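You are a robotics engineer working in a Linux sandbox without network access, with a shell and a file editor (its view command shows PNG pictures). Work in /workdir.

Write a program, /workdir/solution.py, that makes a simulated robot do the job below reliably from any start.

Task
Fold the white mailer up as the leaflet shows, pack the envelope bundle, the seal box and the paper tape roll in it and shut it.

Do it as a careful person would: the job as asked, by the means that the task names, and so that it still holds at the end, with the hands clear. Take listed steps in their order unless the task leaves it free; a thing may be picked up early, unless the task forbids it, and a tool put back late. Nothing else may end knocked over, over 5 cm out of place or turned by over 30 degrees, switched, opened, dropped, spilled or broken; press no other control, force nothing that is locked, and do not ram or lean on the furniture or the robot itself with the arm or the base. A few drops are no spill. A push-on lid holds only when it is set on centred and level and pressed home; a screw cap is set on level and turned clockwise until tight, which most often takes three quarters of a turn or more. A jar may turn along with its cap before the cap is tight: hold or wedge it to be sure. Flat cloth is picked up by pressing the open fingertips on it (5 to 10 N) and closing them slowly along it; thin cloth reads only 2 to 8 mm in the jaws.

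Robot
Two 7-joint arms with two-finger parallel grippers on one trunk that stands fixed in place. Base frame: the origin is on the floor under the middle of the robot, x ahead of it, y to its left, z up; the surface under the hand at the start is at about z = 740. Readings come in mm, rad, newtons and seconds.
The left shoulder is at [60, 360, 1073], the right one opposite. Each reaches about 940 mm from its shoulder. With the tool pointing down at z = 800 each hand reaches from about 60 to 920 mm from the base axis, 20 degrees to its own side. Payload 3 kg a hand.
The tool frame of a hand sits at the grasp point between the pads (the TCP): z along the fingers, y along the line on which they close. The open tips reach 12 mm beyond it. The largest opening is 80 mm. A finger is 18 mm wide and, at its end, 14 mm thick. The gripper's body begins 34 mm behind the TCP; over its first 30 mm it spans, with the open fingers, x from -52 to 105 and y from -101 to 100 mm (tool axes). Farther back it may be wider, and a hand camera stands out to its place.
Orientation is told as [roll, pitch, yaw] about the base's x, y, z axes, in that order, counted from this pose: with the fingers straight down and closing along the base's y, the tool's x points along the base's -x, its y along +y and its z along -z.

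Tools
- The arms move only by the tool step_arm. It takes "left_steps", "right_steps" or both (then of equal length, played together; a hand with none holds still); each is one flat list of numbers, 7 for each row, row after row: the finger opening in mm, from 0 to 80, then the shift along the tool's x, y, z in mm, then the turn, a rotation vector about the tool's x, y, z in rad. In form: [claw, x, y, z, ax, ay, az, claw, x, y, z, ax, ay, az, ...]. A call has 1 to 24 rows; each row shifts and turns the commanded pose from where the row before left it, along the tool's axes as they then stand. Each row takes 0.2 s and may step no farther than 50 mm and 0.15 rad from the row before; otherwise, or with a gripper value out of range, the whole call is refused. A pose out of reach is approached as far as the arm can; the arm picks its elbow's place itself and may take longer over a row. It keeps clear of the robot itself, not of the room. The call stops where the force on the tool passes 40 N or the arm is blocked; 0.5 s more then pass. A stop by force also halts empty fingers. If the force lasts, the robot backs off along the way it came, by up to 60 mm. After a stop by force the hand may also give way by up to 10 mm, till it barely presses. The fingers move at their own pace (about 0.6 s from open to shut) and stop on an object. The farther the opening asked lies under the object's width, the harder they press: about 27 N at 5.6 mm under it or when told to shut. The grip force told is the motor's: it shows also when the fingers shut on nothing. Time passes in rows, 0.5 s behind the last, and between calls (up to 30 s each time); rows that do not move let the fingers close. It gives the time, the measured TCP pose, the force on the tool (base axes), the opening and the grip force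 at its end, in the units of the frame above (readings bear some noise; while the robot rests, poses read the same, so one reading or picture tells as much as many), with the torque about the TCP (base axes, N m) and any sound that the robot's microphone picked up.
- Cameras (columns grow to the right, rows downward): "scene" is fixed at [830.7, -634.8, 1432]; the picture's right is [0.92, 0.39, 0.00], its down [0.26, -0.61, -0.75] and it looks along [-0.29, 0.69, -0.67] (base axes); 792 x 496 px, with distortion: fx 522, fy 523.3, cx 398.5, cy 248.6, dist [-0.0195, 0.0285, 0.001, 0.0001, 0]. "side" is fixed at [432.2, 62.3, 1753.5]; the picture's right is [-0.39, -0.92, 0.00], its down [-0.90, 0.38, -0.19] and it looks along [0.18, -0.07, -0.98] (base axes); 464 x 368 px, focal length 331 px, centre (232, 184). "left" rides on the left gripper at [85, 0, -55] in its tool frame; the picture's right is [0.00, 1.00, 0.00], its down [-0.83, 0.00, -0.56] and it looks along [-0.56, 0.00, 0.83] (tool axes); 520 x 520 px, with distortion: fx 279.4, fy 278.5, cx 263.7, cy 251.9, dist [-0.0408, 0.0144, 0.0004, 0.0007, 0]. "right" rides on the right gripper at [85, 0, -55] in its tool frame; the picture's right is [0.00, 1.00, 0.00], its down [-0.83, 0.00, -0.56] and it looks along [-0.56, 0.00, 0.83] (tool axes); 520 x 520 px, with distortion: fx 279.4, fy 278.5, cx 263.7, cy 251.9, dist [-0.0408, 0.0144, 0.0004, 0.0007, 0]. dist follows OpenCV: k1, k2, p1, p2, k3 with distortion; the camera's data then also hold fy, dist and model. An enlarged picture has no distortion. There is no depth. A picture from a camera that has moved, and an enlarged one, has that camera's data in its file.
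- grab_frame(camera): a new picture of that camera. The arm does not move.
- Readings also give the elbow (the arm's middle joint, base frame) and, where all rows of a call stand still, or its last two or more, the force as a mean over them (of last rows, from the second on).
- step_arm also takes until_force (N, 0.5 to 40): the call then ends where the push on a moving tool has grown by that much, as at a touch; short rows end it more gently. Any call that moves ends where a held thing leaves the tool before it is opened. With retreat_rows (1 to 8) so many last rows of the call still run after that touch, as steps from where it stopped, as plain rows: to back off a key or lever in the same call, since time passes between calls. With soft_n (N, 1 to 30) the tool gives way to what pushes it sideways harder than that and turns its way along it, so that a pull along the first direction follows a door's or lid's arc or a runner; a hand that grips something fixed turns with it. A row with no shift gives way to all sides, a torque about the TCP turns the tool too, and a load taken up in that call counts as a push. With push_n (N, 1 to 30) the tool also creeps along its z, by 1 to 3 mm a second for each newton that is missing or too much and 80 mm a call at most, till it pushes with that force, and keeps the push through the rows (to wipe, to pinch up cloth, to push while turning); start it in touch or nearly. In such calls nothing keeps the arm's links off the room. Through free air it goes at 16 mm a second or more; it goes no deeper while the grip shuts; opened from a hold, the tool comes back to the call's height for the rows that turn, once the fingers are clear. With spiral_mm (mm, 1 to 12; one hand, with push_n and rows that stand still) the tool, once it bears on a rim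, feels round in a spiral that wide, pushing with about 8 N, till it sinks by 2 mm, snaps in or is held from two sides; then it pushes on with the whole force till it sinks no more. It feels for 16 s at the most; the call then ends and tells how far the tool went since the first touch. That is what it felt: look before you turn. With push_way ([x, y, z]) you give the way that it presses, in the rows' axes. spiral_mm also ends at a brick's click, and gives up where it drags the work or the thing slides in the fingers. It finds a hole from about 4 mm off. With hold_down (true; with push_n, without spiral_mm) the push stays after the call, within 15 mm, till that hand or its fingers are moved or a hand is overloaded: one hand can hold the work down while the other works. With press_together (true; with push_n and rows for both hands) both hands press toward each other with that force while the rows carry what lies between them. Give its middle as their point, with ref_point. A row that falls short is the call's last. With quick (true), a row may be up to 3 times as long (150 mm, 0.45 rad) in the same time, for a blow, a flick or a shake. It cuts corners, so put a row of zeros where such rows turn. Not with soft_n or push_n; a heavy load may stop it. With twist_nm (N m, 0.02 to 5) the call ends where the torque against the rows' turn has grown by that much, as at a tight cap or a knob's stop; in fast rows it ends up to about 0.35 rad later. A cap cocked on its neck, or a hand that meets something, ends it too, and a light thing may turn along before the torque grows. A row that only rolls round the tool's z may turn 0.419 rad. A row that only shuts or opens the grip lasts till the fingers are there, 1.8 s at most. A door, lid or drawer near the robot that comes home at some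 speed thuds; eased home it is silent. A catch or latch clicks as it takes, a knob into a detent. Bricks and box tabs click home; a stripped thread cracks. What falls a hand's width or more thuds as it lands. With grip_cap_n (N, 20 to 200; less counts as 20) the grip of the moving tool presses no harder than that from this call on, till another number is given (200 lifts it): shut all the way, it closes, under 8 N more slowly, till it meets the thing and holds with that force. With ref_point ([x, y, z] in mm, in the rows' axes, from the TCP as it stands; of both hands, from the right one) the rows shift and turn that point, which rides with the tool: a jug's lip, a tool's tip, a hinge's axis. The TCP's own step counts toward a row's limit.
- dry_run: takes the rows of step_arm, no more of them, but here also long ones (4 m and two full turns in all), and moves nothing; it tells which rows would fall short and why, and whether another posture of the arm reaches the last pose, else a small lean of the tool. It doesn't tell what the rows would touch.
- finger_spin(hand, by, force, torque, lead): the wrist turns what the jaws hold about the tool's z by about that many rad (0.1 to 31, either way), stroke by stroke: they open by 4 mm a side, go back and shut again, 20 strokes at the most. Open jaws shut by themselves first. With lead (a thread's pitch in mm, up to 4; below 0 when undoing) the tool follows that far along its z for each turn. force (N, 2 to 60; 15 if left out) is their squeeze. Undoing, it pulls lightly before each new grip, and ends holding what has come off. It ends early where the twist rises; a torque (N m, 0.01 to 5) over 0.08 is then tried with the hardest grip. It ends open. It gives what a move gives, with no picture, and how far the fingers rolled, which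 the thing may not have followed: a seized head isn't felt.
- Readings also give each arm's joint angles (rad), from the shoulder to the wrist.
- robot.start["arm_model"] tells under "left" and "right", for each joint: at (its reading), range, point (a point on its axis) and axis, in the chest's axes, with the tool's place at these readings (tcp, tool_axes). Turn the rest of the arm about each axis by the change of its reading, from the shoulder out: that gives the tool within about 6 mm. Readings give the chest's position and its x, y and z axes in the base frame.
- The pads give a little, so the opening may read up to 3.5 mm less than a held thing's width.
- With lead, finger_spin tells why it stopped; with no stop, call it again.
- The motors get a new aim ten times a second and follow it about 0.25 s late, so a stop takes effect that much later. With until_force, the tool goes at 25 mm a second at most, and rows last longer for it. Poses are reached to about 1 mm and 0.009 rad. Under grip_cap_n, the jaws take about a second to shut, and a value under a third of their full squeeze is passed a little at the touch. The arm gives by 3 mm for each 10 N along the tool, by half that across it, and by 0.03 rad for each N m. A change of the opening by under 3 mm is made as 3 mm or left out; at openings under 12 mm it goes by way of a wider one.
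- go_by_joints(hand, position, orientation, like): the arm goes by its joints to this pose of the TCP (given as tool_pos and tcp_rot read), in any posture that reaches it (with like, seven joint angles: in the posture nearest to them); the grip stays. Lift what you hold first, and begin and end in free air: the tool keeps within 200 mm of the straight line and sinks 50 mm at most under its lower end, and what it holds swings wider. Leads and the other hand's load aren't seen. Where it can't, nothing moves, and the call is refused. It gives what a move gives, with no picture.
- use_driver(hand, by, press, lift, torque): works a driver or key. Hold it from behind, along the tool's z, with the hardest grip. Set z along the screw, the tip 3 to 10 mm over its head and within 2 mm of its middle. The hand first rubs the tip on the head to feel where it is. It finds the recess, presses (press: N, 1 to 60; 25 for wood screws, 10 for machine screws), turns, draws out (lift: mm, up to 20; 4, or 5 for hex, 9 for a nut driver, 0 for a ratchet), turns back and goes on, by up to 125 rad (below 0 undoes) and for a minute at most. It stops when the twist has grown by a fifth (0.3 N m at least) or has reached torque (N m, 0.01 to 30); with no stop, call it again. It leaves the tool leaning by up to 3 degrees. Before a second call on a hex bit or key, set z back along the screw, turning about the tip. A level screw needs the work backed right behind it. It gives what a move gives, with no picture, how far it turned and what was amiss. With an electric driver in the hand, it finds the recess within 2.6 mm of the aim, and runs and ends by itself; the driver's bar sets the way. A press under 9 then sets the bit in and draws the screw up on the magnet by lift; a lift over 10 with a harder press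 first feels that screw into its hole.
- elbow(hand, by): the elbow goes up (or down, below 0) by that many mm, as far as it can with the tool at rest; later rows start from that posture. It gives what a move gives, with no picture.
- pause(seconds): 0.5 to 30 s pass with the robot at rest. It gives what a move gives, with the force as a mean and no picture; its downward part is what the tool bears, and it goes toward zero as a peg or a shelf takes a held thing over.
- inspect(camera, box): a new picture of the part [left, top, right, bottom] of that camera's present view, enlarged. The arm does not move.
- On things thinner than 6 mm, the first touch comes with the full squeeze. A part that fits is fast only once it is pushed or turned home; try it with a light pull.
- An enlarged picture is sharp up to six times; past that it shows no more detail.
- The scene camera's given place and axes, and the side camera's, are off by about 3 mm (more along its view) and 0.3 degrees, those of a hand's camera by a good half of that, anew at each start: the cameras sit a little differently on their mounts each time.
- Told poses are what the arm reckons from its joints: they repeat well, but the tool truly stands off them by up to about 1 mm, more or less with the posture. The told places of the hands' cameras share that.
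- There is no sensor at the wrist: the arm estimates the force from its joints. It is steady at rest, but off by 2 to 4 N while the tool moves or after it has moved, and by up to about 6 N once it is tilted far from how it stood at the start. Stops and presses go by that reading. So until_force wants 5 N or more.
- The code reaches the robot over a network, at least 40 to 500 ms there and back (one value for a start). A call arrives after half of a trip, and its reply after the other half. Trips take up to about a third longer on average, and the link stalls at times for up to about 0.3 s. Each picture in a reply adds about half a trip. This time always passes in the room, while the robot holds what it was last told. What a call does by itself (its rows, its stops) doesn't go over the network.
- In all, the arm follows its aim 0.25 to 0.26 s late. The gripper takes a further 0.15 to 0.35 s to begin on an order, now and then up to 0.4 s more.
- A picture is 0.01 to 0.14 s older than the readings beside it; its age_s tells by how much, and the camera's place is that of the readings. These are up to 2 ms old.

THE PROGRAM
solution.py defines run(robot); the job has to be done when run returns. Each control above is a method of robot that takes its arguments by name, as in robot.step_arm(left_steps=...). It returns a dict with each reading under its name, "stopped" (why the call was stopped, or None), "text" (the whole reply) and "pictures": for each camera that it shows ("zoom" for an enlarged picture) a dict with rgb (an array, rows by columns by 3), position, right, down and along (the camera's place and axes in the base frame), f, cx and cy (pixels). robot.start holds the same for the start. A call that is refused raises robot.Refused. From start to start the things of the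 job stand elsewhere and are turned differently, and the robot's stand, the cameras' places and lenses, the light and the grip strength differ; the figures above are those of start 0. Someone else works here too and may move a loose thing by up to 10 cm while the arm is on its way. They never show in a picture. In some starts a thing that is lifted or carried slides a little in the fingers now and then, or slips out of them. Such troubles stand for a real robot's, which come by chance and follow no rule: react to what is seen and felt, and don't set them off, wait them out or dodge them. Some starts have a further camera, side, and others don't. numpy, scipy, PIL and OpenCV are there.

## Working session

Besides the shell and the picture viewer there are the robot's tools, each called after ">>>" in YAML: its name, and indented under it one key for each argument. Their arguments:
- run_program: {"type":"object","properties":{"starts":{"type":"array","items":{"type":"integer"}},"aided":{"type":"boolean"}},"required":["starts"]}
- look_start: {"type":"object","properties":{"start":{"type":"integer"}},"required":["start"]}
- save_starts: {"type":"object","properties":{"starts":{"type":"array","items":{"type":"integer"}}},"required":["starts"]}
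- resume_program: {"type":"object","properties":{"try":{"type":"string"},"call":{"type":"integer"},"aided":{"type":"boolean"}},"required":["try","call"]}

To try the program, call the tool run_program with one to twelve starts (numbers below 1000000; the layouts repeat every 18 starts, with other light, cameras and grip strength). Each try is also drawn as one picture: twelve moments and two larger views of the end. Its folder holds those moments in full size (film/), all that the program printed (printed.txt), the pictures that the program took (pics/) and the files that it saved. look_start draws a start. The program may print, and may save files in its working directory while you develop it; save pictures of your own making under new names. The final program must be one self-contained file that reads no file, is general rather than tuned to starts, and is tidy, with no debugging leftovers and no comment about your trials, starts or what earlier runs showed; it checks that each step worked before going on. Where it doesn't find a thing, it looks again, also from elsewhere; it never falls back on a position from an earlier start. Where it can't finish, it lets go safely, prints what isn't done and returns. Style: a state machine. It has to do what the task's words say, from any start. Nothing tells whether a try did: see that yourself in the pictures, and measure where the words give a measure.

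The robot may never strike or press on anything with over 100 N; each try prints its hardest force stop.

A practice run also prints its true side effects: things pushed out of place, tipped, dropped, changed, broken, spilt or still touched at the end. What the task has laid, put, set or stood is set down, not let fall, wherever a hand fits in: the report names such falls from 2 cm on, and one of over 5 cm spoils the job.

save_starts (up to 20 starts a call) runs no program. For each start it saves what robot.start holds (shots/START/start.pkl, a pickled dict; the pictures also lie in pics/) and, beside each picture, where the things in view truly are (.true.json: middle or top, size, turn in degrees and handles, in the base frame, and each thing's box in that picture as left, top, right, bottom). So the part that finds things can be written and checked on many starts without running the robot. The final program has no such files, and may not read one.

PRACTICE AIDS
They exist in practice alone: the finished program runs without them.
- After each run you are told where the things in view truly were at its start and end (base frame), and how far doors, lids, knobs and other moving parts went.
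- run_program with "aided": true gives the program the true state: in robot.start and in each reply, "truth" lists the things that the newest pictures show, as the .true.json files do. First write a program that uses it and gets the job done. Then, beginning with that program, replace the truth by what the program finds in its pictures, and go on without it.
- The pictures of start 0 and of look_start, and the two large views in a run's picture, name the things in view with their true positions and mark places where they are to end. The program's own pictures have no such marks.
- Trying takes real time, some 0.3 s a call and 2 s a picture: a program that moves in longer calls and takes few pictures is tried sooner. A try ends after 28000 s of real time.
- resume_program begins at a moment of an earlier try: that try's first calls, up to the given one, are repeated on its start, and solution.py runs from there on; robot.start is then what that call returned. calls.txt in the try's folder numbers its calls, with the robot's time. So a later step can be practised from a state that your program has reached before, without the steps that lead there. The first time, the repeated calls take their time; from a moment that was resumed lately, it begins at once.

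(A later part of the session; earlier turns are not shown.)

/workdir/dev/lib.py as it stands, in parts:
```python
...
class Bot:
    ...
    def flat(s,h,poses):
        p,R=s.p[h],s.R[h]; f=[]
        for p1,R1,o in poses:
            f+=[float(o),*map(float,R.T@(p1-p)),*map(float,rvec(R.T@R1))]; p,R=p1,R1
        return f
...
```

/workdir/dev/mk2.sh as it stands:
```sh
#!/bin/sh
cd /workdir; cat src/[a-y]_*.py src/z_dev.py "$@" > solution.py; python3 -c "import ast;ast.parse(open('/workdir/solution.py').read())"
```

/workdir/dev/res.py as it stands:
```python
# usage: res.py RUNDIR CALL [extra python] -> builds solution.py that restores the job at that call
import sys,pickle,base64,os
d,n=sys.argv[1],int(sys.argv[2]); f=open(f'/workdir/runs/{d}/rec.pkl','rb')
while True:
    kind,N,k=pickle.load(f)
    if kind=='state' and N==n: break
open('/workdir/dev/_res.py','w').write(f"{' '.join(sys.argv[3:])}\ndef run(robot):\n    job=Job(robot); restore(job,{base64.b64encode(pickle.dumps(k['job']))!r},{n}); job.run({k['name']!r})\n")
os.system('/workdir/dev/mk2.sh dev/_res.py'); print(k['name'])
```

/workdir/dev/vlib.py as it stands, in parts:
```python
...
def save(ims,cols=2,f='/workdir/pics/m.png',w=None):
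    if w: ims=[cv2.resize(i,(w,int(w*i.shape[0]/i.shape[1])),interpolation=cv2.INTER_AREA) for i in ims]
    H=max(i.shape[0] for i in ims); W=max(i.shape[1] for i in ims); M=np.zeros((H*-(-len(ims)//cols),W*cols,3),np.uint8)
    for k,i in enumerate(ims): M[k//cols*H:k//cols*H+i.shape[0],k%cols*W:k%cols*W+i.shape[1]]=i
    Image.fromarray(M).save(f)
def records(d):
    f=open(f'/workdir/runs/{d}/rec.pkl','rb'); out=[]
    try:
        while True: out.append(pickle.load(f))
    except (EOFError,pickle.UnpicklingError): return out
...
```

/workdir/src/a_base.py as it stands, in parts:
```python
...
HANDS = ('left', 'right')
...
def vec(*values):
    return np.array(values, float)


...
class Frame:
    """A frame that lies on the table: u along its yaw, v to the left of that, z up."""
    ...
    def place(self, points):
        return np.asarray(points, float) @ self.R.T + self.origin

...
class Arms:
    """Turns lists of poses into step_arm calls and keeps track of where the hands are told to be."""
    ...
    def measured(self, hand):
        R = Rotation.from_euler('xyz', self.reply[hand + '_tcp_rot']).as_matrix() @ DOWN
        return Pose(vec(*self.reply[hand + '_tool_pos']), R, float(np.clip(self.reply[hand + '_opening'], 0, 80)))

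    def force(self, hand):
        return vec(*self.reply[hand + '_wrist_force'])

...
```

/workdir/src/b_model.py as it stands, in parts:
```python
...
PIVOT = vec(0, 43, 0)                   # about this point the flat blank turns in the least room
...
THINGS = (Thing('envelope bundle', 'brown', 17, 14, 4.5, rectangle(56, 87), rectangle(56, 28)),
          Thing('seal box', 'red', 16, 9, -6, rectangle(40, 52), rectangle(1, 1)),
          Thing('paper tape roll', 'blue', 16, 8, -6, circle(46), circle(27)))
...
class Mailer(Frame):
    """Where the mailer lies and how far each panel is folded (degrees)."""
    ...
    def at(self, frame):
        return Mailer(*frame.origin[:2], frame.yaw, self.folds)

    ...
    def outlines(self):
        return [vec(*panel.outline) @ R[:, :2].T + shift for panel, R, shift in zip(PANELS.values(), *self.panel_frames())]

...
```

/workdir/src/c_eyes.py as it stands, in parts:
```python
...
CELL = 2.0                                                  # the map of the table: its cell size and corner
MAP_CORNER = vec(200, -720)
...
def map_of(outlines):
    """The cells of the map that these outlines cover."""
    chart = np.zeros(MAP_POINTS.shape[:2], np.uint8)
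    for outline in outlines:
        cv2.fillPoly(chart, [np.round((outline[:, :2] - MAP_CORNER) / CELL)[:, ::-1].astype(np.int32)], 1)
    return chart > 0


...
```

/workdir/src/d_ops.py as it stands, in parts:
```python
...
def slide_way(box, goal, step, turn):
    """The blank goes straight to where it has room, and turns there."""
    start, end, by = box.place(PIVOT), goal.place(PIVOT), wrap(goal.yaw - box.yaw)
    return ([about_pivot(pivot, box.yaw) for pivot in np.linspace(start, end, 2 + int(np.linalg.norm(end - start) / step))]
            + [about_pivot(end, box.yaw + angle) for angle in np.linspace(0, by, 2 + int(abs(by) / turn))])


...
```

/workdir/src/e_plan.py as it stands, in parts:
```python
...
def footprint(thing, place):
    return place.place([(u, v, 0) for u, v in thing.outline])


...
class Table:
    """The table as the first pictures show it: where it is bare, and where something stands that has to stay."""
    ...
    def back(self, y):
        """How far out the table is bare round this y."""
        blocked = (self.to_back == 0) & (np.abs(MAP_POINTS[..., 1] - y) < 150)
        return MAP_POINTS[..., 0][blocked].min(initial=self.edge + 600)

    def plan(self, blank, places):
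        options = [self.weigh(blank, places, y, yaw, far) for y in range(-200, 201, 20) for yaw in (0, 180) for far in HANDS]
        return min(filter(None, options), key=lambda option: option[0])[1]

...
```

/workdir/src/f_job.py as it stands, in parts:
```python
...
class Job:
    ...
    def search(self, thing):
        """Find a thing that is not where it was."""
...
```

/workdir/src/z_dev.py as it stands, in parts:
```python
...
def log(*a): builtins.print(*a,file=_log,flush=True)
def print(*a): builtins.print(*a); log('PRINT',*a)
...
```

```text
truly, at the end (base frame, mm): white mailer middle [542.0, -141.0, 741.0], turned -94.0 degrees; envelope bundle middle [546.0, -141.0, 751.0], turned -94.0 degrees; white mailer inside top [546.0, -141.0, 743.0], turned -94.0 degrees; seal box middle [539.0, -140.0, 768.0], turned 86.0 degrees; paper tape roll middle [537.0, -140.0, 784.0], turned -48.0 degrees; gusset envelope left flap middle [549.0, -481.0, 741.0], turned to -0.0 degrees (shut 90.0, open 0.0); gusset envelope left gusset middle [549.0, -510.0, 741.0], turned to -0.0 degrees (shut 90.0, open 0.0); gusset envelope bottom flap middle [433.0, -600.0, 741.0], turned to 0.0 degrees (shut 90.0, open 0.0); gusset envelope bottom gusset middle [481.0, -600.0, 741.0], turned to 0.0 degrees (shut 90.0, open 0.0); gusset envelope middle [549.0, -600.0, 741.0], turned -90.0 degrees; white mailer right wall top middle [537.0, -221.0, 805.0], turned to 88.4 degrees (shut 90.0, open 0.0); white mailer left wall top middle [548.0, -61.0, 805.0], turned to 83.9 degrees (shut 90.0, open 0.0); gusset envelope top gusset middle [619.0, -600.0, 741.0], turned to 0.0 degrees (shut 90.0, open 0.0); white mailer left front ear middle [518.0, -59.0, 772.0], turned to 89.4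 degrees (shut 90.0, open 0.0); white mailer right front ear middle [508.0, -219.0, 772.0], turned to 89.4 degrees (shut 90.0, open 0.0); white mailer right outer wall middle [537.0, -224.0, 773.0], turned to 89.6 degrees (shut 90.0, open 0.0)
truly, parts that move: white mailer right lid wing turns from 90 (shut) to 0 (open) degrees: 0 at the start, 0 to 167.1 on the way, 96 at the end; white mailer tuck flap turns from 90 (shut) to 0 (open) degrees: -0 at the start, -0.2 to 115.7 on the way, 88.1 at the end; white mailer right back ear turns from 90 (shut) to 0 (open) degrees: 0 at the start, -42.1 to 154.7 on the way, 89.5 at the end; white mailer lid turns from 90 (shut) to 0 (open) degrees: -0 at the start, -43.7 to 91.5 on the way, 91.5 at the end; white mailer back wall turns from 90 (shut) to 0 (open) degrees: -0 at the start, -0.1 to 151.7 on the way, 91.1 at the end; white mailer left front ear turns from 90 (shut) to 0 (open) degrees: -0 at the start, -14.3 to 152.5 on the way, 89.4 at the end; white mailer right wall top turns from 90 (shut) to 0 (open) degrees: -0 at the start, -0 to 90.5 on the way, 88.4 at the end; white mailer right inner wall turns from 90 (shut) to 0 (open) degrees: -0 at the start, -0.7 to 109.6 on the way, 91 at the end
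While packing the three things: the jaws do not hold the thing.
While packing the three things: the jaws do not hold the thing.
The mailer is folded, packed and shut.

start 116: the program ran to its end; ended at 1142 s after 575 calls; force stops 0; side effects: none; picture: runs/055_start116/film.png
truly, at the start (base frame, mm): white mailer middle [547.0, -49.0, 741.0], turned -105.0 degrees; envelope bundle middle [545.0, 236.0, 748.0], turned 132.0 degrees; white mailer inside top [551.0, -50.0, 743.0], turned -105.0 degrees; seal box middle [717.0, 168.0, 748.0], turned -147.0 degrees; paper tape roll middle [730.0, -341.0, 748.0], turned 72.0 degrees; white mailer left inner wall middle [595.0, 128.0, 741.0], turned to -0.0 degrees (shut 90.0, open 0.0); white mailer left wall top middle [587.0, 96.0, 741.0], turned to -0.0 degrees (shut 90.0, open 0.0); white mailer left front ear middle [495.0, 71.0, 741.0], turned to -0.0 degrees (shut 90.0, open 0.0); white mailer left outer wall middle [577.0, 62.0, 741.0], turned to -0.0 degrees (shut 90.0, open 0.0); white mailer right inner wall middle [499.0, -226.0, 741.0], turned to -0.0 degrees (shut 90.0, open 0.0); white mailer right wall top middle [508.0, -194.0, 741.0], turned to -0.0 degrees (shut 90.0, open 0.0); white mailer right outer wall middle [517.0, -160.0, 741.0], turned to -0.0 degrees (shut 90.0, open 0.0); white mailer right back ear middle [599.0, -169.0, 741.0], turned to 0.0 degrees (shut 90.0, open 0.0); white mailer left back ear middle [653.0, 29.0, 741.0], turned to 0.0 degrees (shut 90.0, open 0.0); white mailer right front ear middle [442.0, -126.0, 741.0], turned to -0.0 degrees (shut 90.0, open 0.0); white mailer front wall middle [467.0, -27.0, 741.0], turned to 0.0 degrees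 (shut 90.0, open 0.0)
truly, at the end (base frame, mm): white mailer middle [547.0, -115.0, 741.0], turned -91.0 degrees; envelope bundle middle [552.0, -118.0, 751.0], turned 90.0 degrees; seal box middle [543.0, -118.0, 768.0], turned -90.0 degrees; paper tape roll middle [540.0, -114.0, 784.0], turned 44.0 degrees; gusset envelope left flap middle [550.0, -480.0, 741.0], turned to -0.0 degrees (shut 90.0, open 0.0); gusset envelope left gusset middle [550.0, -510.0, 741.0], turned to -0.0 degrees (shut 90.0, open 0.0); gusset envelope bottom flap middle [433.0, -600.0, 741.0], turned to 0.0 degrees (shut 90.0, open 0.0); gusset envelope bottom gusset middle [481.0, -600.0, 741.0], turned to 0.0 degrees (shut 90.0, open 0.0); gusset envelope middle [550.0, -600.0, 741.0], turned -90.0 degrees; white mailer right wall top middle [546.0, -195.0, 805.0], turned to 88.1 degrees (shut 90.0, open 0.0); white mailer left wall top middle [548.0, -35.0, 805.0], turned to 80.9 degrees (shut 90.0, open 0.0); white mailer right front ear middle [516.0, -195.0, 772.0], turned to 89.4 degrees (shut 90.0, open 0.0); white mailer left front ear middle [519.0, -35.0, 772.0], turned to 89.4 degrees (shut 90.0, open 0.0); white mailer right outer wall middle [545.0, -199.0, 773.0], turned to 89.6 degrees (shut 90.0, open 0.0); gusset envelope top gusset middle [619.0, -600.0, 741.0], turned to 0.0 degrees (shut 90.0, open 0.0); white mailer left outer wall middle [548.0, -32.0, 773.0], turned to 89.6 degrees (shut 90.0, open 0.0)
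truly, parts that move: white mailer left inner wall turns from 90 (shut) to 0 (open) degrees: -0 at the start, -0.7 to 112.1 on the way, 98.3 at the end; white mailer left wall top turns from 90 (shut) to 0 (open) degrees: -0 at the start, -0.7 to 82.7 on the way, 80.9 at the end; white mailer left front ear turns from 90 (shut) to 0 (open) degrees: -0 at the start, -16.9 to 154.5 on the way, 89.4 at the end; white mailer left outer wall turns from 90 (shut) to 0 (open) degrees: -0 at the start, -0.1 to 90.4 on the way, 89.6 at the end; white mailer right inner wall turns from 90 (shut) to 0 (open) degrees: -0 at the start, -1.6 to 109.4 on the way, 91.3 at the end; white mailer right wall top turns from 90 (shut) to 0 (open) degrees: -0 at the start, -0 to 89.8 on the way, 88.1 at the end; white mailer right outer wall turns from 90 (shut) to 0 (open) degrees: -0 at the start, -0 to 89.9 on the way, 89.6 at the end; white mailer right back ear turns from 90 (shut) to 0 (open) degrees: 0 at the start, -37 to 152.8 on the way, 89.5 at the end
While packing the three things: the jaws do not hold the thing.
The mailer is folded, packed and shut.
```

```bash
cd /workdir && cp -r src dev/src_055; for d in runs/055*; do echo $d $(grep -h 'HASH\|INJECT\|FLUSH' $d/log.txt | sed -E 's/ d=\(.*\)//; s/  +/ /g; s/ (bw|fw|[lr]fe|[lr]be|[lr]iw|[lr]ow|[lr]r|[lr]w|t)=[-0-9/!]*//g' | tr '\n' ';'); done; dev/B 055_start140 170 | head -30;  dev/P 055_start140 40 100 | head -40
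```

```text
runs/055_start108 HASH 1 2 0 1;INJECT carry;INJECT lock;INJECT drop;INJECT lid 71; FLUSH True 91.5;
runs/055_start110 HASH 0 0 0 1;INJECT carry;INJECT lock;INJECT drop;INJECT lid 71; FLUSH True 91.5;
runs/055_start112 HASH 1 2 0 1;INJECT carry;INJECT lock;INJECT drop;INJECT lid 71; FLUSH False l=79/70!! 70.2; FLUSH True 91.5;
runs/055_start113 HASH 0 0 2 0;INJECT lock;INJECT drop;INJECT lid 83; FLUSH True 83.5;
runs/055_start115 HASH 0 0 1 0;INJECT lock;INJECT drop;INJECT lid 78; FLUSH False 75.5; FLUSH True 91.5;
runs/055_start116 HASH 0 2 1 0;INJECT lock;INJECT drop;INJECT lid 78; FLUSH False 77.5; FLUSH True 91.5;
runs/055_start132 HASH 0 2 3 1;INJECT carry;INJECT lock;INJECT drop;INJECT lid 87; FLUSH True 86.1;
runs/055_start134 HASH 0 2 0 1;INJECT carry;INJECT lock;
runs/055_start135 HASH 0 0 0 1;INJECT carry;INJECT lock;INJECT drop;INJECT lid 71; FLUSH True 91.5;
runs/055_start137 HASH 0 1 3 1;INJECT carry;INJECT lock;INJECT drop;INJECT lid 87; FLUSH True 85.8;
runs/055_start139 HASH 0 2 3 0;INJECT lock;INJECT drop;INJECT lid 87; FLUSH True 86.3;
runs/055_start140 HASH 0 0 0 0;
HASH 0 0 0 0
 SPOT brown r=480 base=0 ([562.1, 47.1]), 102) ([560.0, 47.0, 748.0], 102.0, 0)
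 SPOT red r=480 base=0 ([795. , 43.6]), 26) ([794.0, 44.0, 748.0], -154.0, 0)
 SPOT blue r=480 base=0 ([ 671. , -363.3]), 0) ([671.0, -363.0, 748.0], 177.0, 0)
 SURVEY d=(1.4,0.5,-0.1) flat (643.0, -203.0, 0.0) up (545.0, -180.0, -90.0) {'left': (-1, 1), 'right': (1, -1)} {'brown': (536.0, 150.0, 0.0), 'red': (758.0, 96.0, 0.0),
 SPOT brown r=30 base=0 ([559.7, 47. ]), 102) ([560.0, 47.0, 748.0], 102.0, 0)
 SPOT brown r=480 base=0 ([539.4, 149.1]), 61) ([538.0, 149.0, 748.0], 60.0, 0)
 SPOT red r=480 base=0 ([794.6, 44.4]), 27) ([794.0, 44.0, 748.0], -154.0, 0)
 SPOT blue r=480 base=0 ([ 671.4, -363. ]), 0) ([671.0, -363.0, 748.0], 177.0, 0)
 SURVEY d=(1.5,0.7,0.1) flat (645.0, -183.0, 0.0) up (545.0, -160.0, -90.0) {'left': (-1, 1), 'right': (1, -1)} {'red': (770.0, 114.0, 0.0), 'blue': (686.0, -408.0, 0.0)}
 SPOT red r=30 base=0 ([793.3, 45.5]), 27) ([794.0, 44.0, 748.0], -154.0, 0)
 SPOT brown r=480 base=0 ([540. , 149.4]), 60) ([538.0, 149.0, 748.0], 60.0, 0)
 SPOT red r=480 base=0 ([773. , 112.6]), 60) ([771.0, 113.0, 748.0], -120.0, 0)
 SPOT blue r=480 base=0 ([ 670.4, -362.8]), 0) ([671.0, -363.0, 748.0], 177.0, 0)
 SURVEY d=(1.3,0.8,-0.1) flat (643.0, -183.0, 0.0) up (545.0, -160.0, -90.0) {'left': (-1, 1), 'right': (1, -1)} {'blue': (674.0, -414.0, 0.0)}
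 SPOT blue r=30 base=0 ([ 669.4, -363.4]), 0) ([671.0, -363.0, 748.0], 177.0, 0)
 SPOT brown r=480 base=0 ([539. , 149.2]), 61) ([538.0, 149.0, 748.0], 60.0, 0)
 SPOT red r=480 base=0 ([772.8, 112.6]), 60) ([771.0, 113.0, 748.0], -120.0, 0)
 SPOT blue r=480 base=0 ([ 675. , -413.3]), 0) ([675.0, -414.0, 748.0], 177.0, 0)
 SURVEY d=(1.3,0.5,-0.0) flat (643.0, -183.0, 0.0) up (545.0, -160.0, -90.0) {'left': (-1, 1), 'right': (1, -1)} {}
 CONFIRM share=0.96 d=(1.3,0.5,-0.0) 
PRINT While laying the blank straight: a hand is blocked.
 TRACK [] share=0.13 0.1s d=(51.4,-51.5,98.9) lbe=0/14!!
 TRACK [] share=0.15 0.1s d=(56.2,-51.9,100.9) lbe=0/14!!
 TRACK [] share=0.09 0.1s d=(42.4,-53.5,96.6) lbe=0/14!!
 TRACK [] share=0.09 0.1s d=(57.2,-44.6,109.0) lbe=0/14!!
 TRACK [] share=0.13 0.2s d=(51.6,-51.1,98.7) lbe=0/14!!
 TRACK [] share=0.15 0.1s d=(56.8,-52.4,100.8) lbe=0/14!!
PRINT While laying the blank straight: the mailer is not to be seen.
 TRACK [] share=0.12 0.1s d=(50.4,-51.4,98.7) lbe=0/14!!
[40] 97s pick:1273 L[792 48 788]F[ 0 -1 0]o38 | ([619, -156], -110, 0) 
 ~ seal box [ 771. 113. 776. -121. 0.]
[41] 101s put_down:1287 L[768 115 788]F[1 0 0]o38 | ([619, -156], -110, 0) 
[42] 102s put_down:1287 L[768 115 789]F[ 0 -1 0]o38 | ([619, -156], -110, 0) 
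 ~ seal box [ 772. 113. 749. -120. 0.]
[43] 104s put_down:1289 L[769 115 762]F[1 1 2]o38 | ([619, -156], -110, 0) 
[44] 106s put_down:1290 L[769 115 761]F[0 1 1]o60 | ([619, -156], -110, 0) 
[45] 107s put_down:1291 L[768 115 811]F[2 0 0]o60 | ([619, -156], -110, 0) 
STATE survey @45 side=-1 held=None t=107
[46] 112s overviews:1563 L[ 399 134 1119]F[3 0 1]o80 R[ 399 -205 1120]F[ 0 -1 0]o80 | ([619, -156], -110, 0) 
[47] 113s overviews:1563 L[ 400 134 1120]F[0 0 0]o80 R[ 400 -206 1120]F[-2 -1 0]o80 | ([619, -156], -110, 0) 
[50] 122s survey:1686 L[ 662 -10 1051]F[0 0 1]o80 R[ 662 -330 1050]F[ 0 -1 1]o80 | ([619, -156], -110, 0) 
[51] 123s survey:1686 L[ 661 -10 1051]F[-1 0 1]o80 R[ 661 -331 1050]F[ 0 -1 1]o80 | ([619, -156], -110, 0) 
 SPOT brown r=480 base=0 (array([540. , 149.4]), 60) ([538, 149, 748], 60, 0)
 SPOT red r=480 base=0 (array([773. , 112.6]), 60) ([771, 113, 748], -120, 0)
 SPOT blue r=480 base=0 (array([ 670.4, -362.8]), 0) ([671, -363, 748], 177, 0)
 SURVEY d=(1.3,0.8,-0.1) flat (643, -183, 0) up (545, -160, -90) {'left': (-1, 1), 'right': (1, -1)} {'blue': (674, -414, 0)}
STATE park @53 side=-1 held=None t=123
[56] 144s hover:1250 R[ 671 -364 815]F[-1 -1 -1]o80 | ([619, -156], -110, 0) 
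[57] 145s hover:1250 R[ 670 -363 815]F[ 0 -2 0]o80 | ([619, -156], -110, 0) 
 SPOT blue r=30 base=0 (array([ 669.4, -363.4]), 0) ([671, -363, 748], 177, 0)
[59] 148s pick:1268 R[ 669 -363 780]F[-1 0 2]o72 | ([619, -156], -110, 0) 
[60] 150s pick:1269 R[ 669 -363 761]F[ 0 -2 2]o72 | ([619, -156], -110, 0) 
[61] 152s pick:1272 R[ 669 -363 761]F[ 0 -2 2]o45 | ([619, -156], -110, 0) 
 ~ paper tape roll [ 670. -363. 775. 177. 0.]
[62] 153s pick:1273 R[ 669 -363 788]F[ 1 -1 -2]o45 | ([619, -156], -110, 0) 
 ~ paper tape roll [ 674. -413. 775. 177. 0.]
[63] 156s put_down:1287 R[ 673 -414 788]F[ 0 -1 1]o45 | ([619, -156], -110, 0) 
[64] 157s put_down:1287 R[ 674 -415 789]F[ 0 -1 0]o45 | ([619, -156], -110, 0) 
 ~ paper tape roll [ 675. -414. 748. 177. 0.]
[65] 159s put_down:1289 R[ 674 -414 761]F[ 0 -1 1]o45 | ([619, -156], -110, 0) 
[66] 160s put_down:1290 R[ 674 -414 761]F[ 0 -1 1]o66 | ([619, -156], -110, 0) 
[67] 162s put_down:1291 R[ 673 -415 810]F[ 1 0 -1]o66 | ([619, -156], -110, 0) 
STATE survey @67 side=-1 held=None t=162
[68] 166s overviews:1563 L[ 440 190 1120]F[1 0 0]o80 R[ 440 -262 1121]F[ 0 -1 1]o80 | ([619, -156], -110, 0) 
[69] 167s overviews:1563 L[ 440 190 1120]F[ 1 -1 0]o80 R[ 440 -260 1120]F[ 0 -1 0]o80 | ([619, -156], -110, 0) 
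[72] 175s survey:1686 L[ 661 -10 1050]F[ 1 -1 1]o80 R[ 661 -329 1050]F[-2 0 0]o80 | ([619, -156], -110, 0) 
[73] 176s survey:1686 L[ 661 -10 1050]F[ 1 -1 1]o80 R[ 661 -329 1050]F[-2 0 0]o80 | ([619, -156], -110, 0) 
 SPOT brown r=480 base=0 (array([539. , 149.2]), 61) ([538, 149, 748], 60, 0)
 SPOT red r=480 base=0 (array([772.8, 112.6]), 60) ([771, 113, 748], -120, 0)
```

```bash
cd /workdir && dev/P 055_start140 76 110 260 | cut -c1-260 | head -24; ls runs/055_start140/film | head -20
```

```text
[76] 190s go_by_joints left [-0. 1.1 1.4 1.1 -1.2 1.8 -0.6] [-0. 1. 1.3 1.1 -1.1 1.8 -0.6] 
[77] 193s go_by_joints right [-1. 1. 1.6 1.8 -1.2 1.7 -0.8] [-1. 1. 1.6 1.8 -1.2 1.7 -0.8] 
[78] 198s slide:938 L[740 -40 776]F[-1 -1 0]o0 R[ 500 -271 777]F[-1 -2 0]o0 | ([619, -156], -110, 0) 
[79] 200s slide:938 L[740 -40 777]F[0 0 0]o0 R[ 501 -272 777]F[-1 0 0]o0 | ([619, -156], -110, 0) 
 CONFIRM share=0.96 d=(1.3,0.5,-0) 
[88] 211s slide:945 L[740 -40 753]F[1 0 0]o0 R[ 500 -272 752]F[ 0 -1 2]o0 | ([619, -156], -110, 0) 
[89] 213s slide:946 L[733 -43 753]F[2 0 1]o0 R[ 508 -268 752]F[ 0 -3 1]o0 | ([619, -156], -110, 0) 
[90] 216s slide:947 L[691 -2 753]F[0 0 1]o0 R[ 510 -260 753]F[0 0 2]o0 | ([597, -132], -100, 0) STOP stopped in row 12 (right hand): the force on the tool passed its limit at 40 N (the readings are from after th 
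[91] 218s slide:947 L[669 0 753]F[ 0 -1 0]o0 R[ 530 -277 752]F[-1 1 0]o0 | ([598, -138], -93, 0) STOP stopped in row 4 (right hand): the force on the tool passed its limit at 40 N (the readings are from after the 
PRINT While laying the blank straight: a hand is blocked.
[92] 221s back_off:1647 L[670 0 812]F[ 0 -1 0]o25 | ([599, -138], -93, 0) lbe=14 
[95] 229s back_off:1647 R[ 530 -277 812]F[ 0 -1 -2]o25 | ([603, -128], -95, 0) 
 TRACK [] share=0.13 0.1s d=(51.4,-51.5,98.9) lbe=0/14!!
 TRACK [] share=0.15 0.1s d=(56.2,-51.9,100.9) lbe=0/14!!
 TRACK [] share=0.09 0.1s d=(42.4,-53.5,96.6) lbe=0/14!!
 TRACK [] share=0.09 0.1s d=(57.2,-44.6,109) lbe=0/14!!
00_0s.png
01_40s.png
02_83s.png
03_107s.png
04_145s.png
05_190s.png
06_251s.png
07_313s.png
08_387s.png
09_478s.png
10_624s.png
11_754s.png
```

View /workdir/runs/055_start140/film.png

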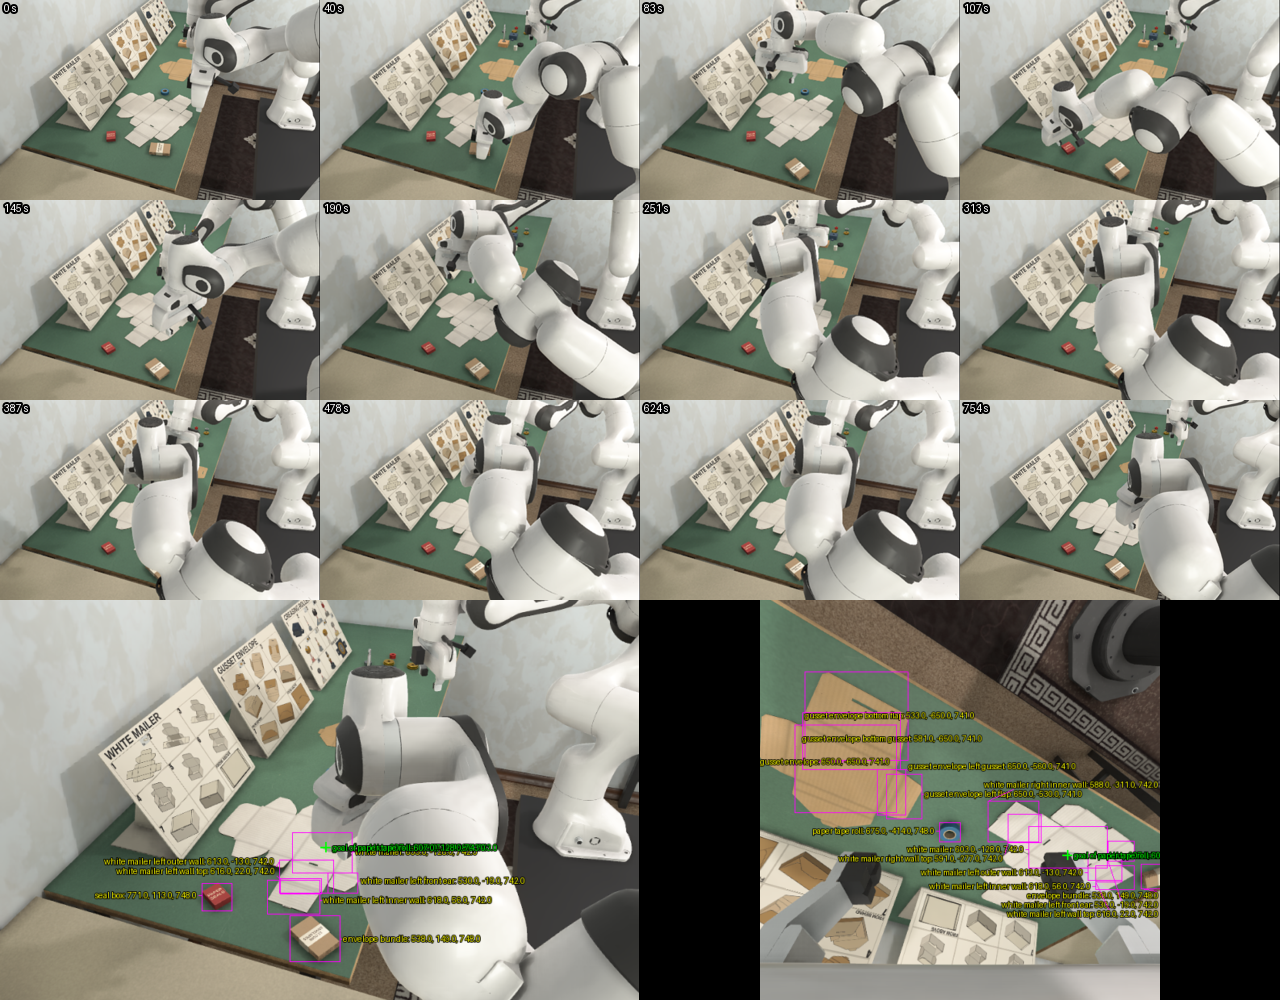

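```bash
cd /workdir && cat > dev/v15.py <<'EOF'
exec(open('/workdir/dev/vlib.py').read()); import zlib
ims=[]
def load(d):
    e=[k['job']['_'] for kind,n,k in records(d) if kind=='state' and k['name']=='align'][0]
    tb=Table.__new__(Table); tb.__dict__.update({k:(np.float32(v) if k.startswith('to_') else v) for k,v in pickle.loads(zlib.decompress(e['table'])).items()})
    by={t.name:t for t in THINGS}; return tb,Mailer(*e['mailer']),{by[k]:Frame(*v) for k,v in e['places'].items()}
if __name__=='__main__':
  for d in sys.argv[1:]:
    tb,M,pl=load(d); P=tb.plan(M,pl); way=slide_way(M,P.flat,30,3)
    sw=map_of([o for f in way for o in M.at(f).outlines()])
    print(d,'edge',tb.edge,'back',tb.back(P.flat.place(PIVOT)[1]),'yaw0 %.0f'%M.yaw,'pivot0',M.place(PIVOT)[:2].round(),'flat',P.flat.place(PIVOT)[:2],P.flat.yaw,'up',P.upright.origin[:2],'gap back',tb.to_back[sw].min(),'fixed',tb.to_fixed[sw].min(),len(P.parking))
    im=np.uint8(np.where(tb.bare[...,None],(60,120,80),np.where(tb.to_fixed[...,None]==0,(200,200,200),(0,0,0)))).copy(); im[sw]=im[sw]//2+(60,0,60)
    def poly(os,c):
        for o in os: cv2.polylines(im,[np.round((o[:,:2]-MAP_CORNER)/CELL)[:,::-1].astype(np.int32)],True,c,1)
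    poly(M.outlines(),(255,255,255)); poly(M.at(P.flat).outlines(),(255,255,0))
    poly([footprint(k,v) for k,v in pl.items()],(255,255,255)); poly([footprint(k,v) for k,v in P.parking.items()],(255,0,0))
    ims.append(im[::-1,::-1][:330,100:600])
  save(ims[:4],2)
EOF
python3 dev/v15.py 055_start140 055_start110 055_start132 055_start113 055_start108 055_start112 055_start115 055_start134 055_start135 055_start137 055_start139 054_start127 054_start129 054_start138 054_start141 054_start142 054_start143 053_start118 2>&1 | tail -20
```

```text
055_start140 edge 448.0 back 906.0 yaw0 -110 pivot0 [ 661. -170.] flat [ 643. -140.] 0 up [ 545. -160.] gap back 14.0 fixed 14.0 0
055_start110 edge 448.0 back 892.0 yaw0 -93 pivot0 [ 600. -103.] flat [ 643. -140.] 0 up [ 545. -160.] gap back 22.0 fixed 22.0 0
055_start132 edge 398.0 back 890.0 yaw0 -36 pivot0 [676. -79.] flat [593. -80.] 0 up [ 545. -100.] gap back 26.0 fixed 26.0 0
055_start113 edge 396.0 back 880.0 yaw0 -175 pivot0 [650. -63.] flat [591. -80.] 180 up [545. -60.] gap back 18.0 fixed 18.0 0
055_start108 edge 398.0 back 828.0 yaw0 -116 pivot0 [617.  -2.] flat [588. -60.] 180 up [545. -40.] gap back 5.0 fixed 5.0 0
055_start112 edge 396.0 back 878.0 yaw0 -126 pivot0 [589.  30.] flat [591.   0.] 180 up [545.  20.] gap back 72.0 fixed 72.0 0
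055_start115 edge 348.0 back 806.0 yaw0 43 pivot0 [532. -45.] flat [ 566. -100.] 0 up [ 545. -120.] gap back 18.0 fixed 18.0 0
055_start134 edge 346.0 back 832.0 yaw0 -105 pivot0 [588. -59.] flat [ 590. -100.] 0 up [ 545. -120.] gap back 12.0 fixed 12.0 0
055_start135 edge 398.0 back 838.0 yaw0 -175 pivot0 [579.  48.] flat [593. -80.] 180 up [545. -60.] gap back 32.0 fixed 32.0 0
055_start137 edge 346.0 back 834.0 yaw0 -137 pivot0 [593. -37.] flat [590. -40.] 180 up [545. -20.] gap back 28.0 fixed 28.0 0
055_start139 edge 348.0 back 822.0 yaw0 -176 pivot0 [552. -45.] flat [ 582. -120.] 180 up [ 545. -100.] gap back 24.0 fixed 24.0 0
054_start127 edge 446.0 back 906.0 yaw0 113 pivot0 [ 647. -111.] flat [ 641. -100.] 180 up [545. -80.] gap back 44.0 fixed 44.0 0
054_start129 edge 396.0 back 830.0 yaw0 77 pivot0 [625. -72.] flat [590.   0.] 0 up [545. -20.] gap back 16.0 fixed 16.0 0
054_start138 edge 396.0 back 818.0 yaw0 -128 pivot0 [601.   6.] flat [584.  20.] 180 up [545.  40.] gap back 8.0 fixed 8.0 0
054_start141 edge 396.0 back 838.0 yaw0 147 pivot0 [ 609. -174.] flat [ 591. -180.] 180 up [ 545. -160.] gap back 6.0 fixed 6.0 0
054_start142 edge 350.0 back 802.0 yaw0 -109 pivot0 [ 529. -153.] flat [ 562. -100.] 180 up [545. -80.] gap back 24.0 fixed 24.0 0
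054_start143 edge 348.0 back 814.0 yaw0 -152 pivot0 [593. -15.] flat [574.   0.] 180 up [545.  20.] gap back 24.0 fixed 24.0 0
053_start118 edge 348.0 back 832.0 yaw0 -27 pivot0 [ 496. -143.] flat [590. -40.] 0 up [545. -60.] gap back 30.0 fixed 30.0 0
```

View /workdir/pics/m.png

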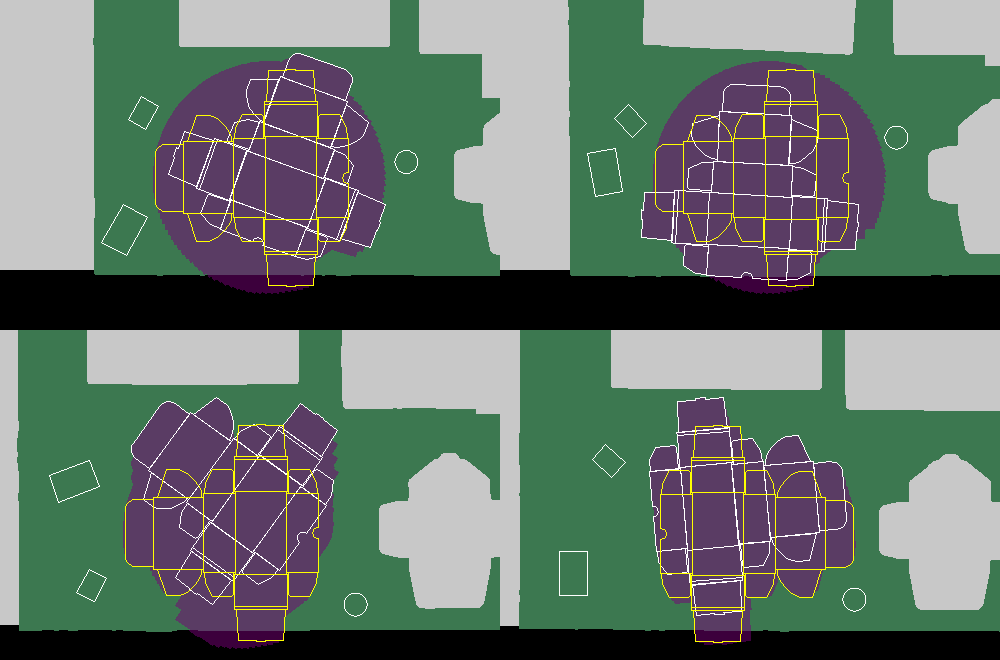

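```bash
cd /workdir && grep STATE runs/055_start140/log.txt | sed -n 8,9p; cat > /tmp/x.py <<'EOF'
_tog=Arms.together
def tog(self,ways,*a,**k):
    if len(ways)==2 and len(ways['left'])>30 and ways['left'][0].p[2]<760:
        for i in range(0,20,2):
            _tog(self,{h:w[i:i+2] for h,w in ways.items()},*a,**k)
            log('   err',*[self.measured(h).p-self.aim[h].p for h in HANDS],*[self.force(h) for h in HANDS],vec(*self.reply['left_joint angles'])*10,vec(*self.reply['right_joint angles'])*10)
        raise SystemExit
    return _tog(self,ways,*a,**k)
Arms.together=tog
EOF
python3 dev/res.py 055_start140 75 "$(cat /tmp/x.py)"; sed -n 75,77p runs/055_start140/calls.txt | cut -c1-150
```

```text
STATE align @75 side=-1 held=None t=176
align
75 177.4 s grab_frame
76 189.9 s go_by_joints
77 193.4 s go_by_joints
```

>>> resume_program:
  try: "055_start140"
  call: 75
  aided: true

```text
start 140: the program ran to its end; ended at 216 s after 24 calls; force stops 0; side effects: none; picture: runs/056_start140/film.png
truly, at the start (base frame, mm): white mailer middle [619.0, -156.0, 741.0], turned -110.0 degrees; envelope bundle middle [560.0, 47.0, 748.0], turned 102.0 degrees; white mailer inside top [623.0, -157.0, 743.0], turned -110.0 degrees; seal box middle [794.0, 44.0, 748.0], turned -154.0 degrees; paper tape roll middle [671.0, -363.0, 748.0], turned 177.0 degrees; white mailer right inner wall middle [557.0, -329.0, 741.0], turned to -0.0 degrees (shut 90.0, open 0.0); white mailer right wall top middle [568.0, -297.0, 741.0], turned to -0.0 degrees (shut 90.0, open 0.0); white mailer right outer wall middle [580.0, -264.0, 741.0], turned to -0.0 degrees (shut 90.0, open 0.0); white mailer right front ear middle [508.0, -225.0, 741.0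], turned to -0.0 degrees (shut 90.0, open 0.0); white mailer right back ear middle [661.0, -280.0, 741.0], turned to 0.0 degrees (shut 90.0, open 0.0); white mailer left front ear middle [577.0, -32.0, 741.0], turned to -0.0 degrees (shut 90.0, open 0.0); white mailer front wall middle [542.0, -128.0, 741.0], turned to 0.0 degrees (shut 90.0, open 0.0); white mailer back wall middle [698.0, -184.0, 741.0], turned to -0.0 degrees (shut 90.0, open 0.0); white mailer right lid wing middle [742.0, -301.0, 741.0], turned to 0.0 degrees (shut 90.0, open 0.0); gusset envelope left flap middle [650.0, -530.0, 741.0], turned to -0.0 degrees (shut 90.0, open 0.0); white mailer left wall top middle [670.0, -15.0, 741.0], turned to -0.0 degrees (shut 90.0, open 0.0)
truly, at the end (base frame, mm): white mailer middle [602.0, -153.0, 742.0], turned -71.0 degrees; envelope bundle middle [538.0, 149.0, 748.0], turned 60.0 degrees; white mailer inside top [606.0, -152.0, 743.0], turned -71.0 degrees; seal box middle [771.0, 113.0, 748.0], turned -120.0 degrees; paper tape roll middle [675.0, -414.0, 748.0], turned 177.0 degrees; white mailer left back ear middle [646.0, -30.0, 742.0], turned to 0.1 degrees (shut 90.0, open 0.0); white mailer right front ear middle [557.0, -277.0, 742.0], turned to 0.1 degrees (shut 90.0, open 0.0); white mailer left wall top middle [554.0, -11.0, 742.0], turned to 0.1 degrees (shut 90.0, open 0.0); white mailer right wall top middle [650.0, -295.0, 742.0], turned to 0.0 degrees (shut 90.0, open 0.0); white mailer left outer wall middle [565.0, -44.0, 742.0], turned to -0.0 degrees (shut 90.0, open 0.0); white mailer right outer wall middle [639.0, -262.0, 742.0], turned to -0.0 degrees (shut 90.0, open 0.0); white mailer right inner wall middle [661.0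, -328.0, 742.0], turned to 0.0 degrees (shut 90.0, open 0.0); white mailer left inner wall middle [543.0, 21.0, 742.0], turned to 0.0 degrees (shut 90.0, open 0.0); white mailer left lid wing middle [727.0, -11.0, 742.0], turned to 0.0 degrees (shut 90.0, open 0.0); white mailer back wall middle [681.0, -127.0, 742.0], turned to -0.0 degrees (shut 90.0, open 0.0); white mailer front wall middle [523.0, -180.0, 742.0], turned to 0.1 degrees (shut 90.0, open 0.0)
truly, parts that move: white mailer right inner wall turns from 90 (shut) to 0 (open) degrees: -0 at the start, -0 to -0 on the way, 0 at the end; white mailer right wall top turns from 90 (shut) to 0 (open) degrees: -0 at the start, -0 to -0 on the way, 0 at the end; white mailer right outer wall turns from 90 (shut) to 0 (open) degrees: -0 at the start, -0 to -0 on the way, -0 at the end; white mailer right front ear turns from 90 (shut) to 0 (open) degrees: -0 at the start, -0 to 0.1 on the way, 0.1 at the end; white mailer right back ear turns from 90 (shut) to 0 (open) degrees: 0 at the start, 0 to 0 on the way, 0 at the end; white mailer left front ear turns from 90 (shut) to 0 (open) degrees: -0 at the start, -0 to -0 on the way, -0 at the end; white mailer front wall turns from 90 (shut) to 0 (open) degrees: 0 at the start, 0 to 0.1 on the way, 0.1 at the end; white mailer back wall turns from 90 (shut) to 0 (open) degrees: -0 at the start, -0 to -0 on the way, -0 at the end
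```

```bash
cd /workdir && grep -v 'feel_table' runs/056_start140/log.txt | sed -E 's/ +/ /g' | cut -c1-170 | tail -24 | grep 'err\|STOP' ; grep 'feel_table' runs/055_start140/log.txt | cut -c1-80;  python3 - <<'EOF'
import re,glob
for d in sorted(glob.glob('/workdir/runs/05[345]*')):
    for l in open(d+'/log.txt'):
        if 'STOP' in l and 'limit' in l: print(d[-12:],re.sub(r' +',' ',l.split('|')[0])[:90], re.search(r'row \d+ \(\w+',l)[0] if 'row' in l else '')
EOF
```

```text
 err [-0.6 -0.4 -0.3] [ 0. -0.1 0.1] [ 0.7 -0.4 0.4] [ 1.2 -2.2 0.6] [ 0.9 14.6 9.9 8.9 -10.9 12. 8.6] [-10.2 9.8 10.5 23.6 -14.4 8.2 11.2]
 err [-0.9 0.4 -0.4] [-0. 0. 0.1] [ 0.5 0.2 -0.3] [ 2.3 -3. -0.6] [ 0.2 14.2 9.8 10.2 -11. 11.7 9. ] [-10. 9.8 10.5 23.8 -14.4 8.1 11.6]
 err [-0.8 0.5 -0.3] [ 0.7 -0.1 0.2] [ 1. -2. -0.5] [ 1.2 -2.5 1. ] [ -0.4 13.9 9.8 11.2 -11.1 11.4 9.3] [ -9.9 9.9 10.6 23.8 -14.5 8.3 12. ]
 err [-1.1 0.5 -0.5] [-0.1 0. 0.3] [ 0.1 -1. 0.2] [-1.7 -0.3 1.2] [ -0.7 13.7 9.8 11.8 -11.2 11.2 9.5] [-10. 9.9 10.6 23.8 -14.5 8.2 11.7]
 err [-1.2 0.3 -0.4] [ 0. -0.4 0.5] [ 1.5 -0.3 0.4] [-1.2 -0.6 -0.7] [ -1.1 13.3 9.7 12.9 -11.3 10.9 9.9] [-10.1 9.9 10.5 23.5 -14.3 8.2 11.2]
 err [-1. 0.2 -0.5] [-0.4 0.1 0.6] [ 1.3 -0.6 0.4] [-0.8 -0.7 0.4] [ -1.6 13.1 9.9 13.7 -11.6 10.8 10.4] [-10.2 9.9 10.5 23.1 -14.1 8.3 10.7]
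 err [-0.4 0.5 -0.5] [0.6 0.5 0.8] [ 1.3 -0.6 -0.9] [-0.6 -1.7 0.1] [ -1.9 12.8 9.9 14.5 -11.7 10.6 10.8] [-10.2 10.2 10.5 22.7 -13.9 8.4 10.2]
 err [-1. 0.1 -0.4] [0. 0.2 0.2] [1.4 0.1 1.1] [-0.5 -1. 0.9] [ -2.1 12.6 9.9 15.2 -11.7 10.4 11.1] [-10.2 10.2 10.4 22.3 -13.7 8.5 9.8]
 err [-0.2 0.4 -0.3] [-0.2 0.8 0.2] [ 0.5 -0.5 -0.4] [-0.3 -2.1 -0.2] [ -2.3 12.4 9.8 15.7 -11.8 10.2 11.4] [-10.1 10.3 10.3 21.9 -13.5 8.6 9.4]
 err [-0.3 -0.7 -0.2] [0.6 0.1 0.4] [ 1. -1.1 0.8] [-1.4 0.1 1.7] [ -2.5 12.3 10. 16.2 -12. 10.1 11.8] [-10.1 10.6 10.3 21.4 -13.4 8.8 9. ]
[82] 202s feel_table:928 L[741 -40 758]F[ 1 -2  1]o0 | ([619.0, -156.0], -110.0,
[83] 204s feel_table:929 L[741 -40 752]F[2 0 1]o0 | ([619.0, -156.0], -110.0, 0)
[84] 206s feel_table:929 L[741 -40 757]F[0 0 1]o0 | ([619.0, -156.0], -110.0, 0)
[85] 207s feel_table:928 R[ 500 -272  758]F[ 0 -2  2]o0 | ([619.0, -156.0], -110
[86] 209s feel_table:929 R[ 500 -272  752]F[0 1 2]o0 | ([619.0, -156.0], -110.0,
[87] 210s feel_table:929 R[ 500 -272  758]F[ 0 -1 -1]o0 | ([619.0, -156.0], -110
053_start108 [53] 104s slide:910 L[623 120 753]F[ 1 1 -1]o2 R[ 496 -175 753]F[ 0 0 -1]o0  row 21 (left
053_start108 [382] 739s pinch_front:999 L[ 476 72 1004]F[ 1 0 -1]o50  row 9 (right
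053_start108 [383] 740s pinch_front:999 L[ 482 60 1001]F[ 1 2 -1]o50  row 2 (right
053_start112 [364] 850s pinch_front:999 L[ 463 143 1009]F[-1 3 -1]o50  row 9 (right
053_start112 [366] 853s look:1464 L[ 467 122 1026]F[ 1 0 -1]o80 R[ 567 15 1017]F[ 0 0 -1]o80  row 3 (left
053_start112 [448] 1060s shut_lid:1160 L[529 23 866]F[0 0 3]o38  row 6 (right
053_start115 [252] 535s start_flap:923 R[ 512 -355 752]F[-2 0 0]o10  row 4 (right
053_start116 [24] 52s slide:910 L[489 6 752]F[-4 4 1]o0 R[ 641 -278 752]F[ 2 -5 0]o9  row 9 (right
053_start116 [103] 171s raise_back:968 R[ 414 -142 757]F[ 0 -1 2]o70  row 2 (right
053_start118 [67] 146s slide:910 L[430 -1 752]F[-2 -1 -1]o0 R[ 619 -256 753]F[ 1 -3 -1]o0  row 12 (right
053_start120 [23] 49s slide:910 L[694 165 753]F[0 0 1]o0 R[457 -43 752]F[ 0 1 -1]o2  row 20 (right
053_start120 [346] 702s pinch_front:999 L[ 474 150 1004]F[0 0 1]o50  row 9 (right
053_start120 [347] 703s pinch_front:999 L[ 479 136 1000]F[-1 -1 0]o50  row 3 (right
054_start129 [92] 165s start_flap:941 L[590 200 866]F[ 1 -2 0]o30  row 2 (right
054_start132 [287] 580s roll_side:1075 R[ 539 -161 820]F[ 0 -1 2]o65  row 8 (right
054_start132 [288] 581s roll_side:1075 R[ 540 -162 820]F[ 0 -1 6]o45  row 2 (right
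054_start132 [317] 637s roll_side:1075 R[ 538 -161 818]F[2 0 1]o68  row 8 (right
054_start132 [318] 638s roll_side:1075 R[ 539 -162 818]F[ 0 -2 6]o45  row 3 (right
054_start132 [347] 694s roll_side:1075 R[ 539 -155 819]F[1 0 1]o58  row 8 (right
054_start132 [348] 695s roll_side:1075 R[ 540 -158 818]F[-1 -2 5]o46  row 2 (right
054_start134 [24] 65s slide:926 L[474 -13 755]F[-2 1 -1]o0 R[ 667 -266 753]F[ 2 -1 2]o10  row 13 (right
054_start134 [170] 428s start_flap:939 L[514 116 754]F[0 0 0]o0  row 4 (left
054_start137 [93] 179s start_flap:940 R[ 589 -239 866]F[-1 0 0]o30  row 12 (left
054_start138 [23] 49s slide:926 L[670 182 752]F[ 2 1 -1]o10 R[463 -60 752]F[-4 0 -1]o0  row 17 (left
054_start138 [69] 121s start_flap:940 R[ 582 -180 866]F[-2 1 -1]o30  row 12 (left
054_start138 [89] 150s start_front:965 R[585 36 757]F[-3 0 -2]o80  row 1 (right
054_start139 [23] 46s slide:926 L[687 61 752]F[1 1 0]o9 R[421 -93 753]F[-1 0 1]o0  row 5 (left
055_start108 [77] 148s slide:947 L[723 57 753]F[2 1 0]o0 R[451 -88 752]F[-2 -2 0]o10  row 9 (right
055_start108 [299] 593s start_flap:960 L[515 195 753]F[ 1 -1 -1]o0  row 5 (left
055_start110 [45] 103s slide:947 L[636 7 753]F[ 2 1 -2]o0 R[ 566 -305 753]F[-1 0 1]o1  row 17 (right
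055_start110 [111] 222s start_front:986 L[ 642 -158 757]F[0 1 0]o80  row 1 (left
055_start115 [91] 173s start_flap:961 L[574 106 866]F[2 0 0]o30  row 12 (right
055_start134 [203] 535s lock_side:1138 L[544 -29 797]F[2 1 2]o40  row 3 (left
055_start134 [281] 733s straddle_side:1115 L[540 -51 850]F[ 0 1 -3]o60  row 2 (left
055_start140 [90] 216s slide:947 L[691 -2 753]F[0 0 1]o0 R[ 510 -260 753]F[0 0 2]o0  row 12 (right
055_start140 [91] 218s slide:947 L[669 0 753]F[ 0 -1 0]o0 R[ 530 -277 752]F[-1 1 0]o0  row 4 (right
```

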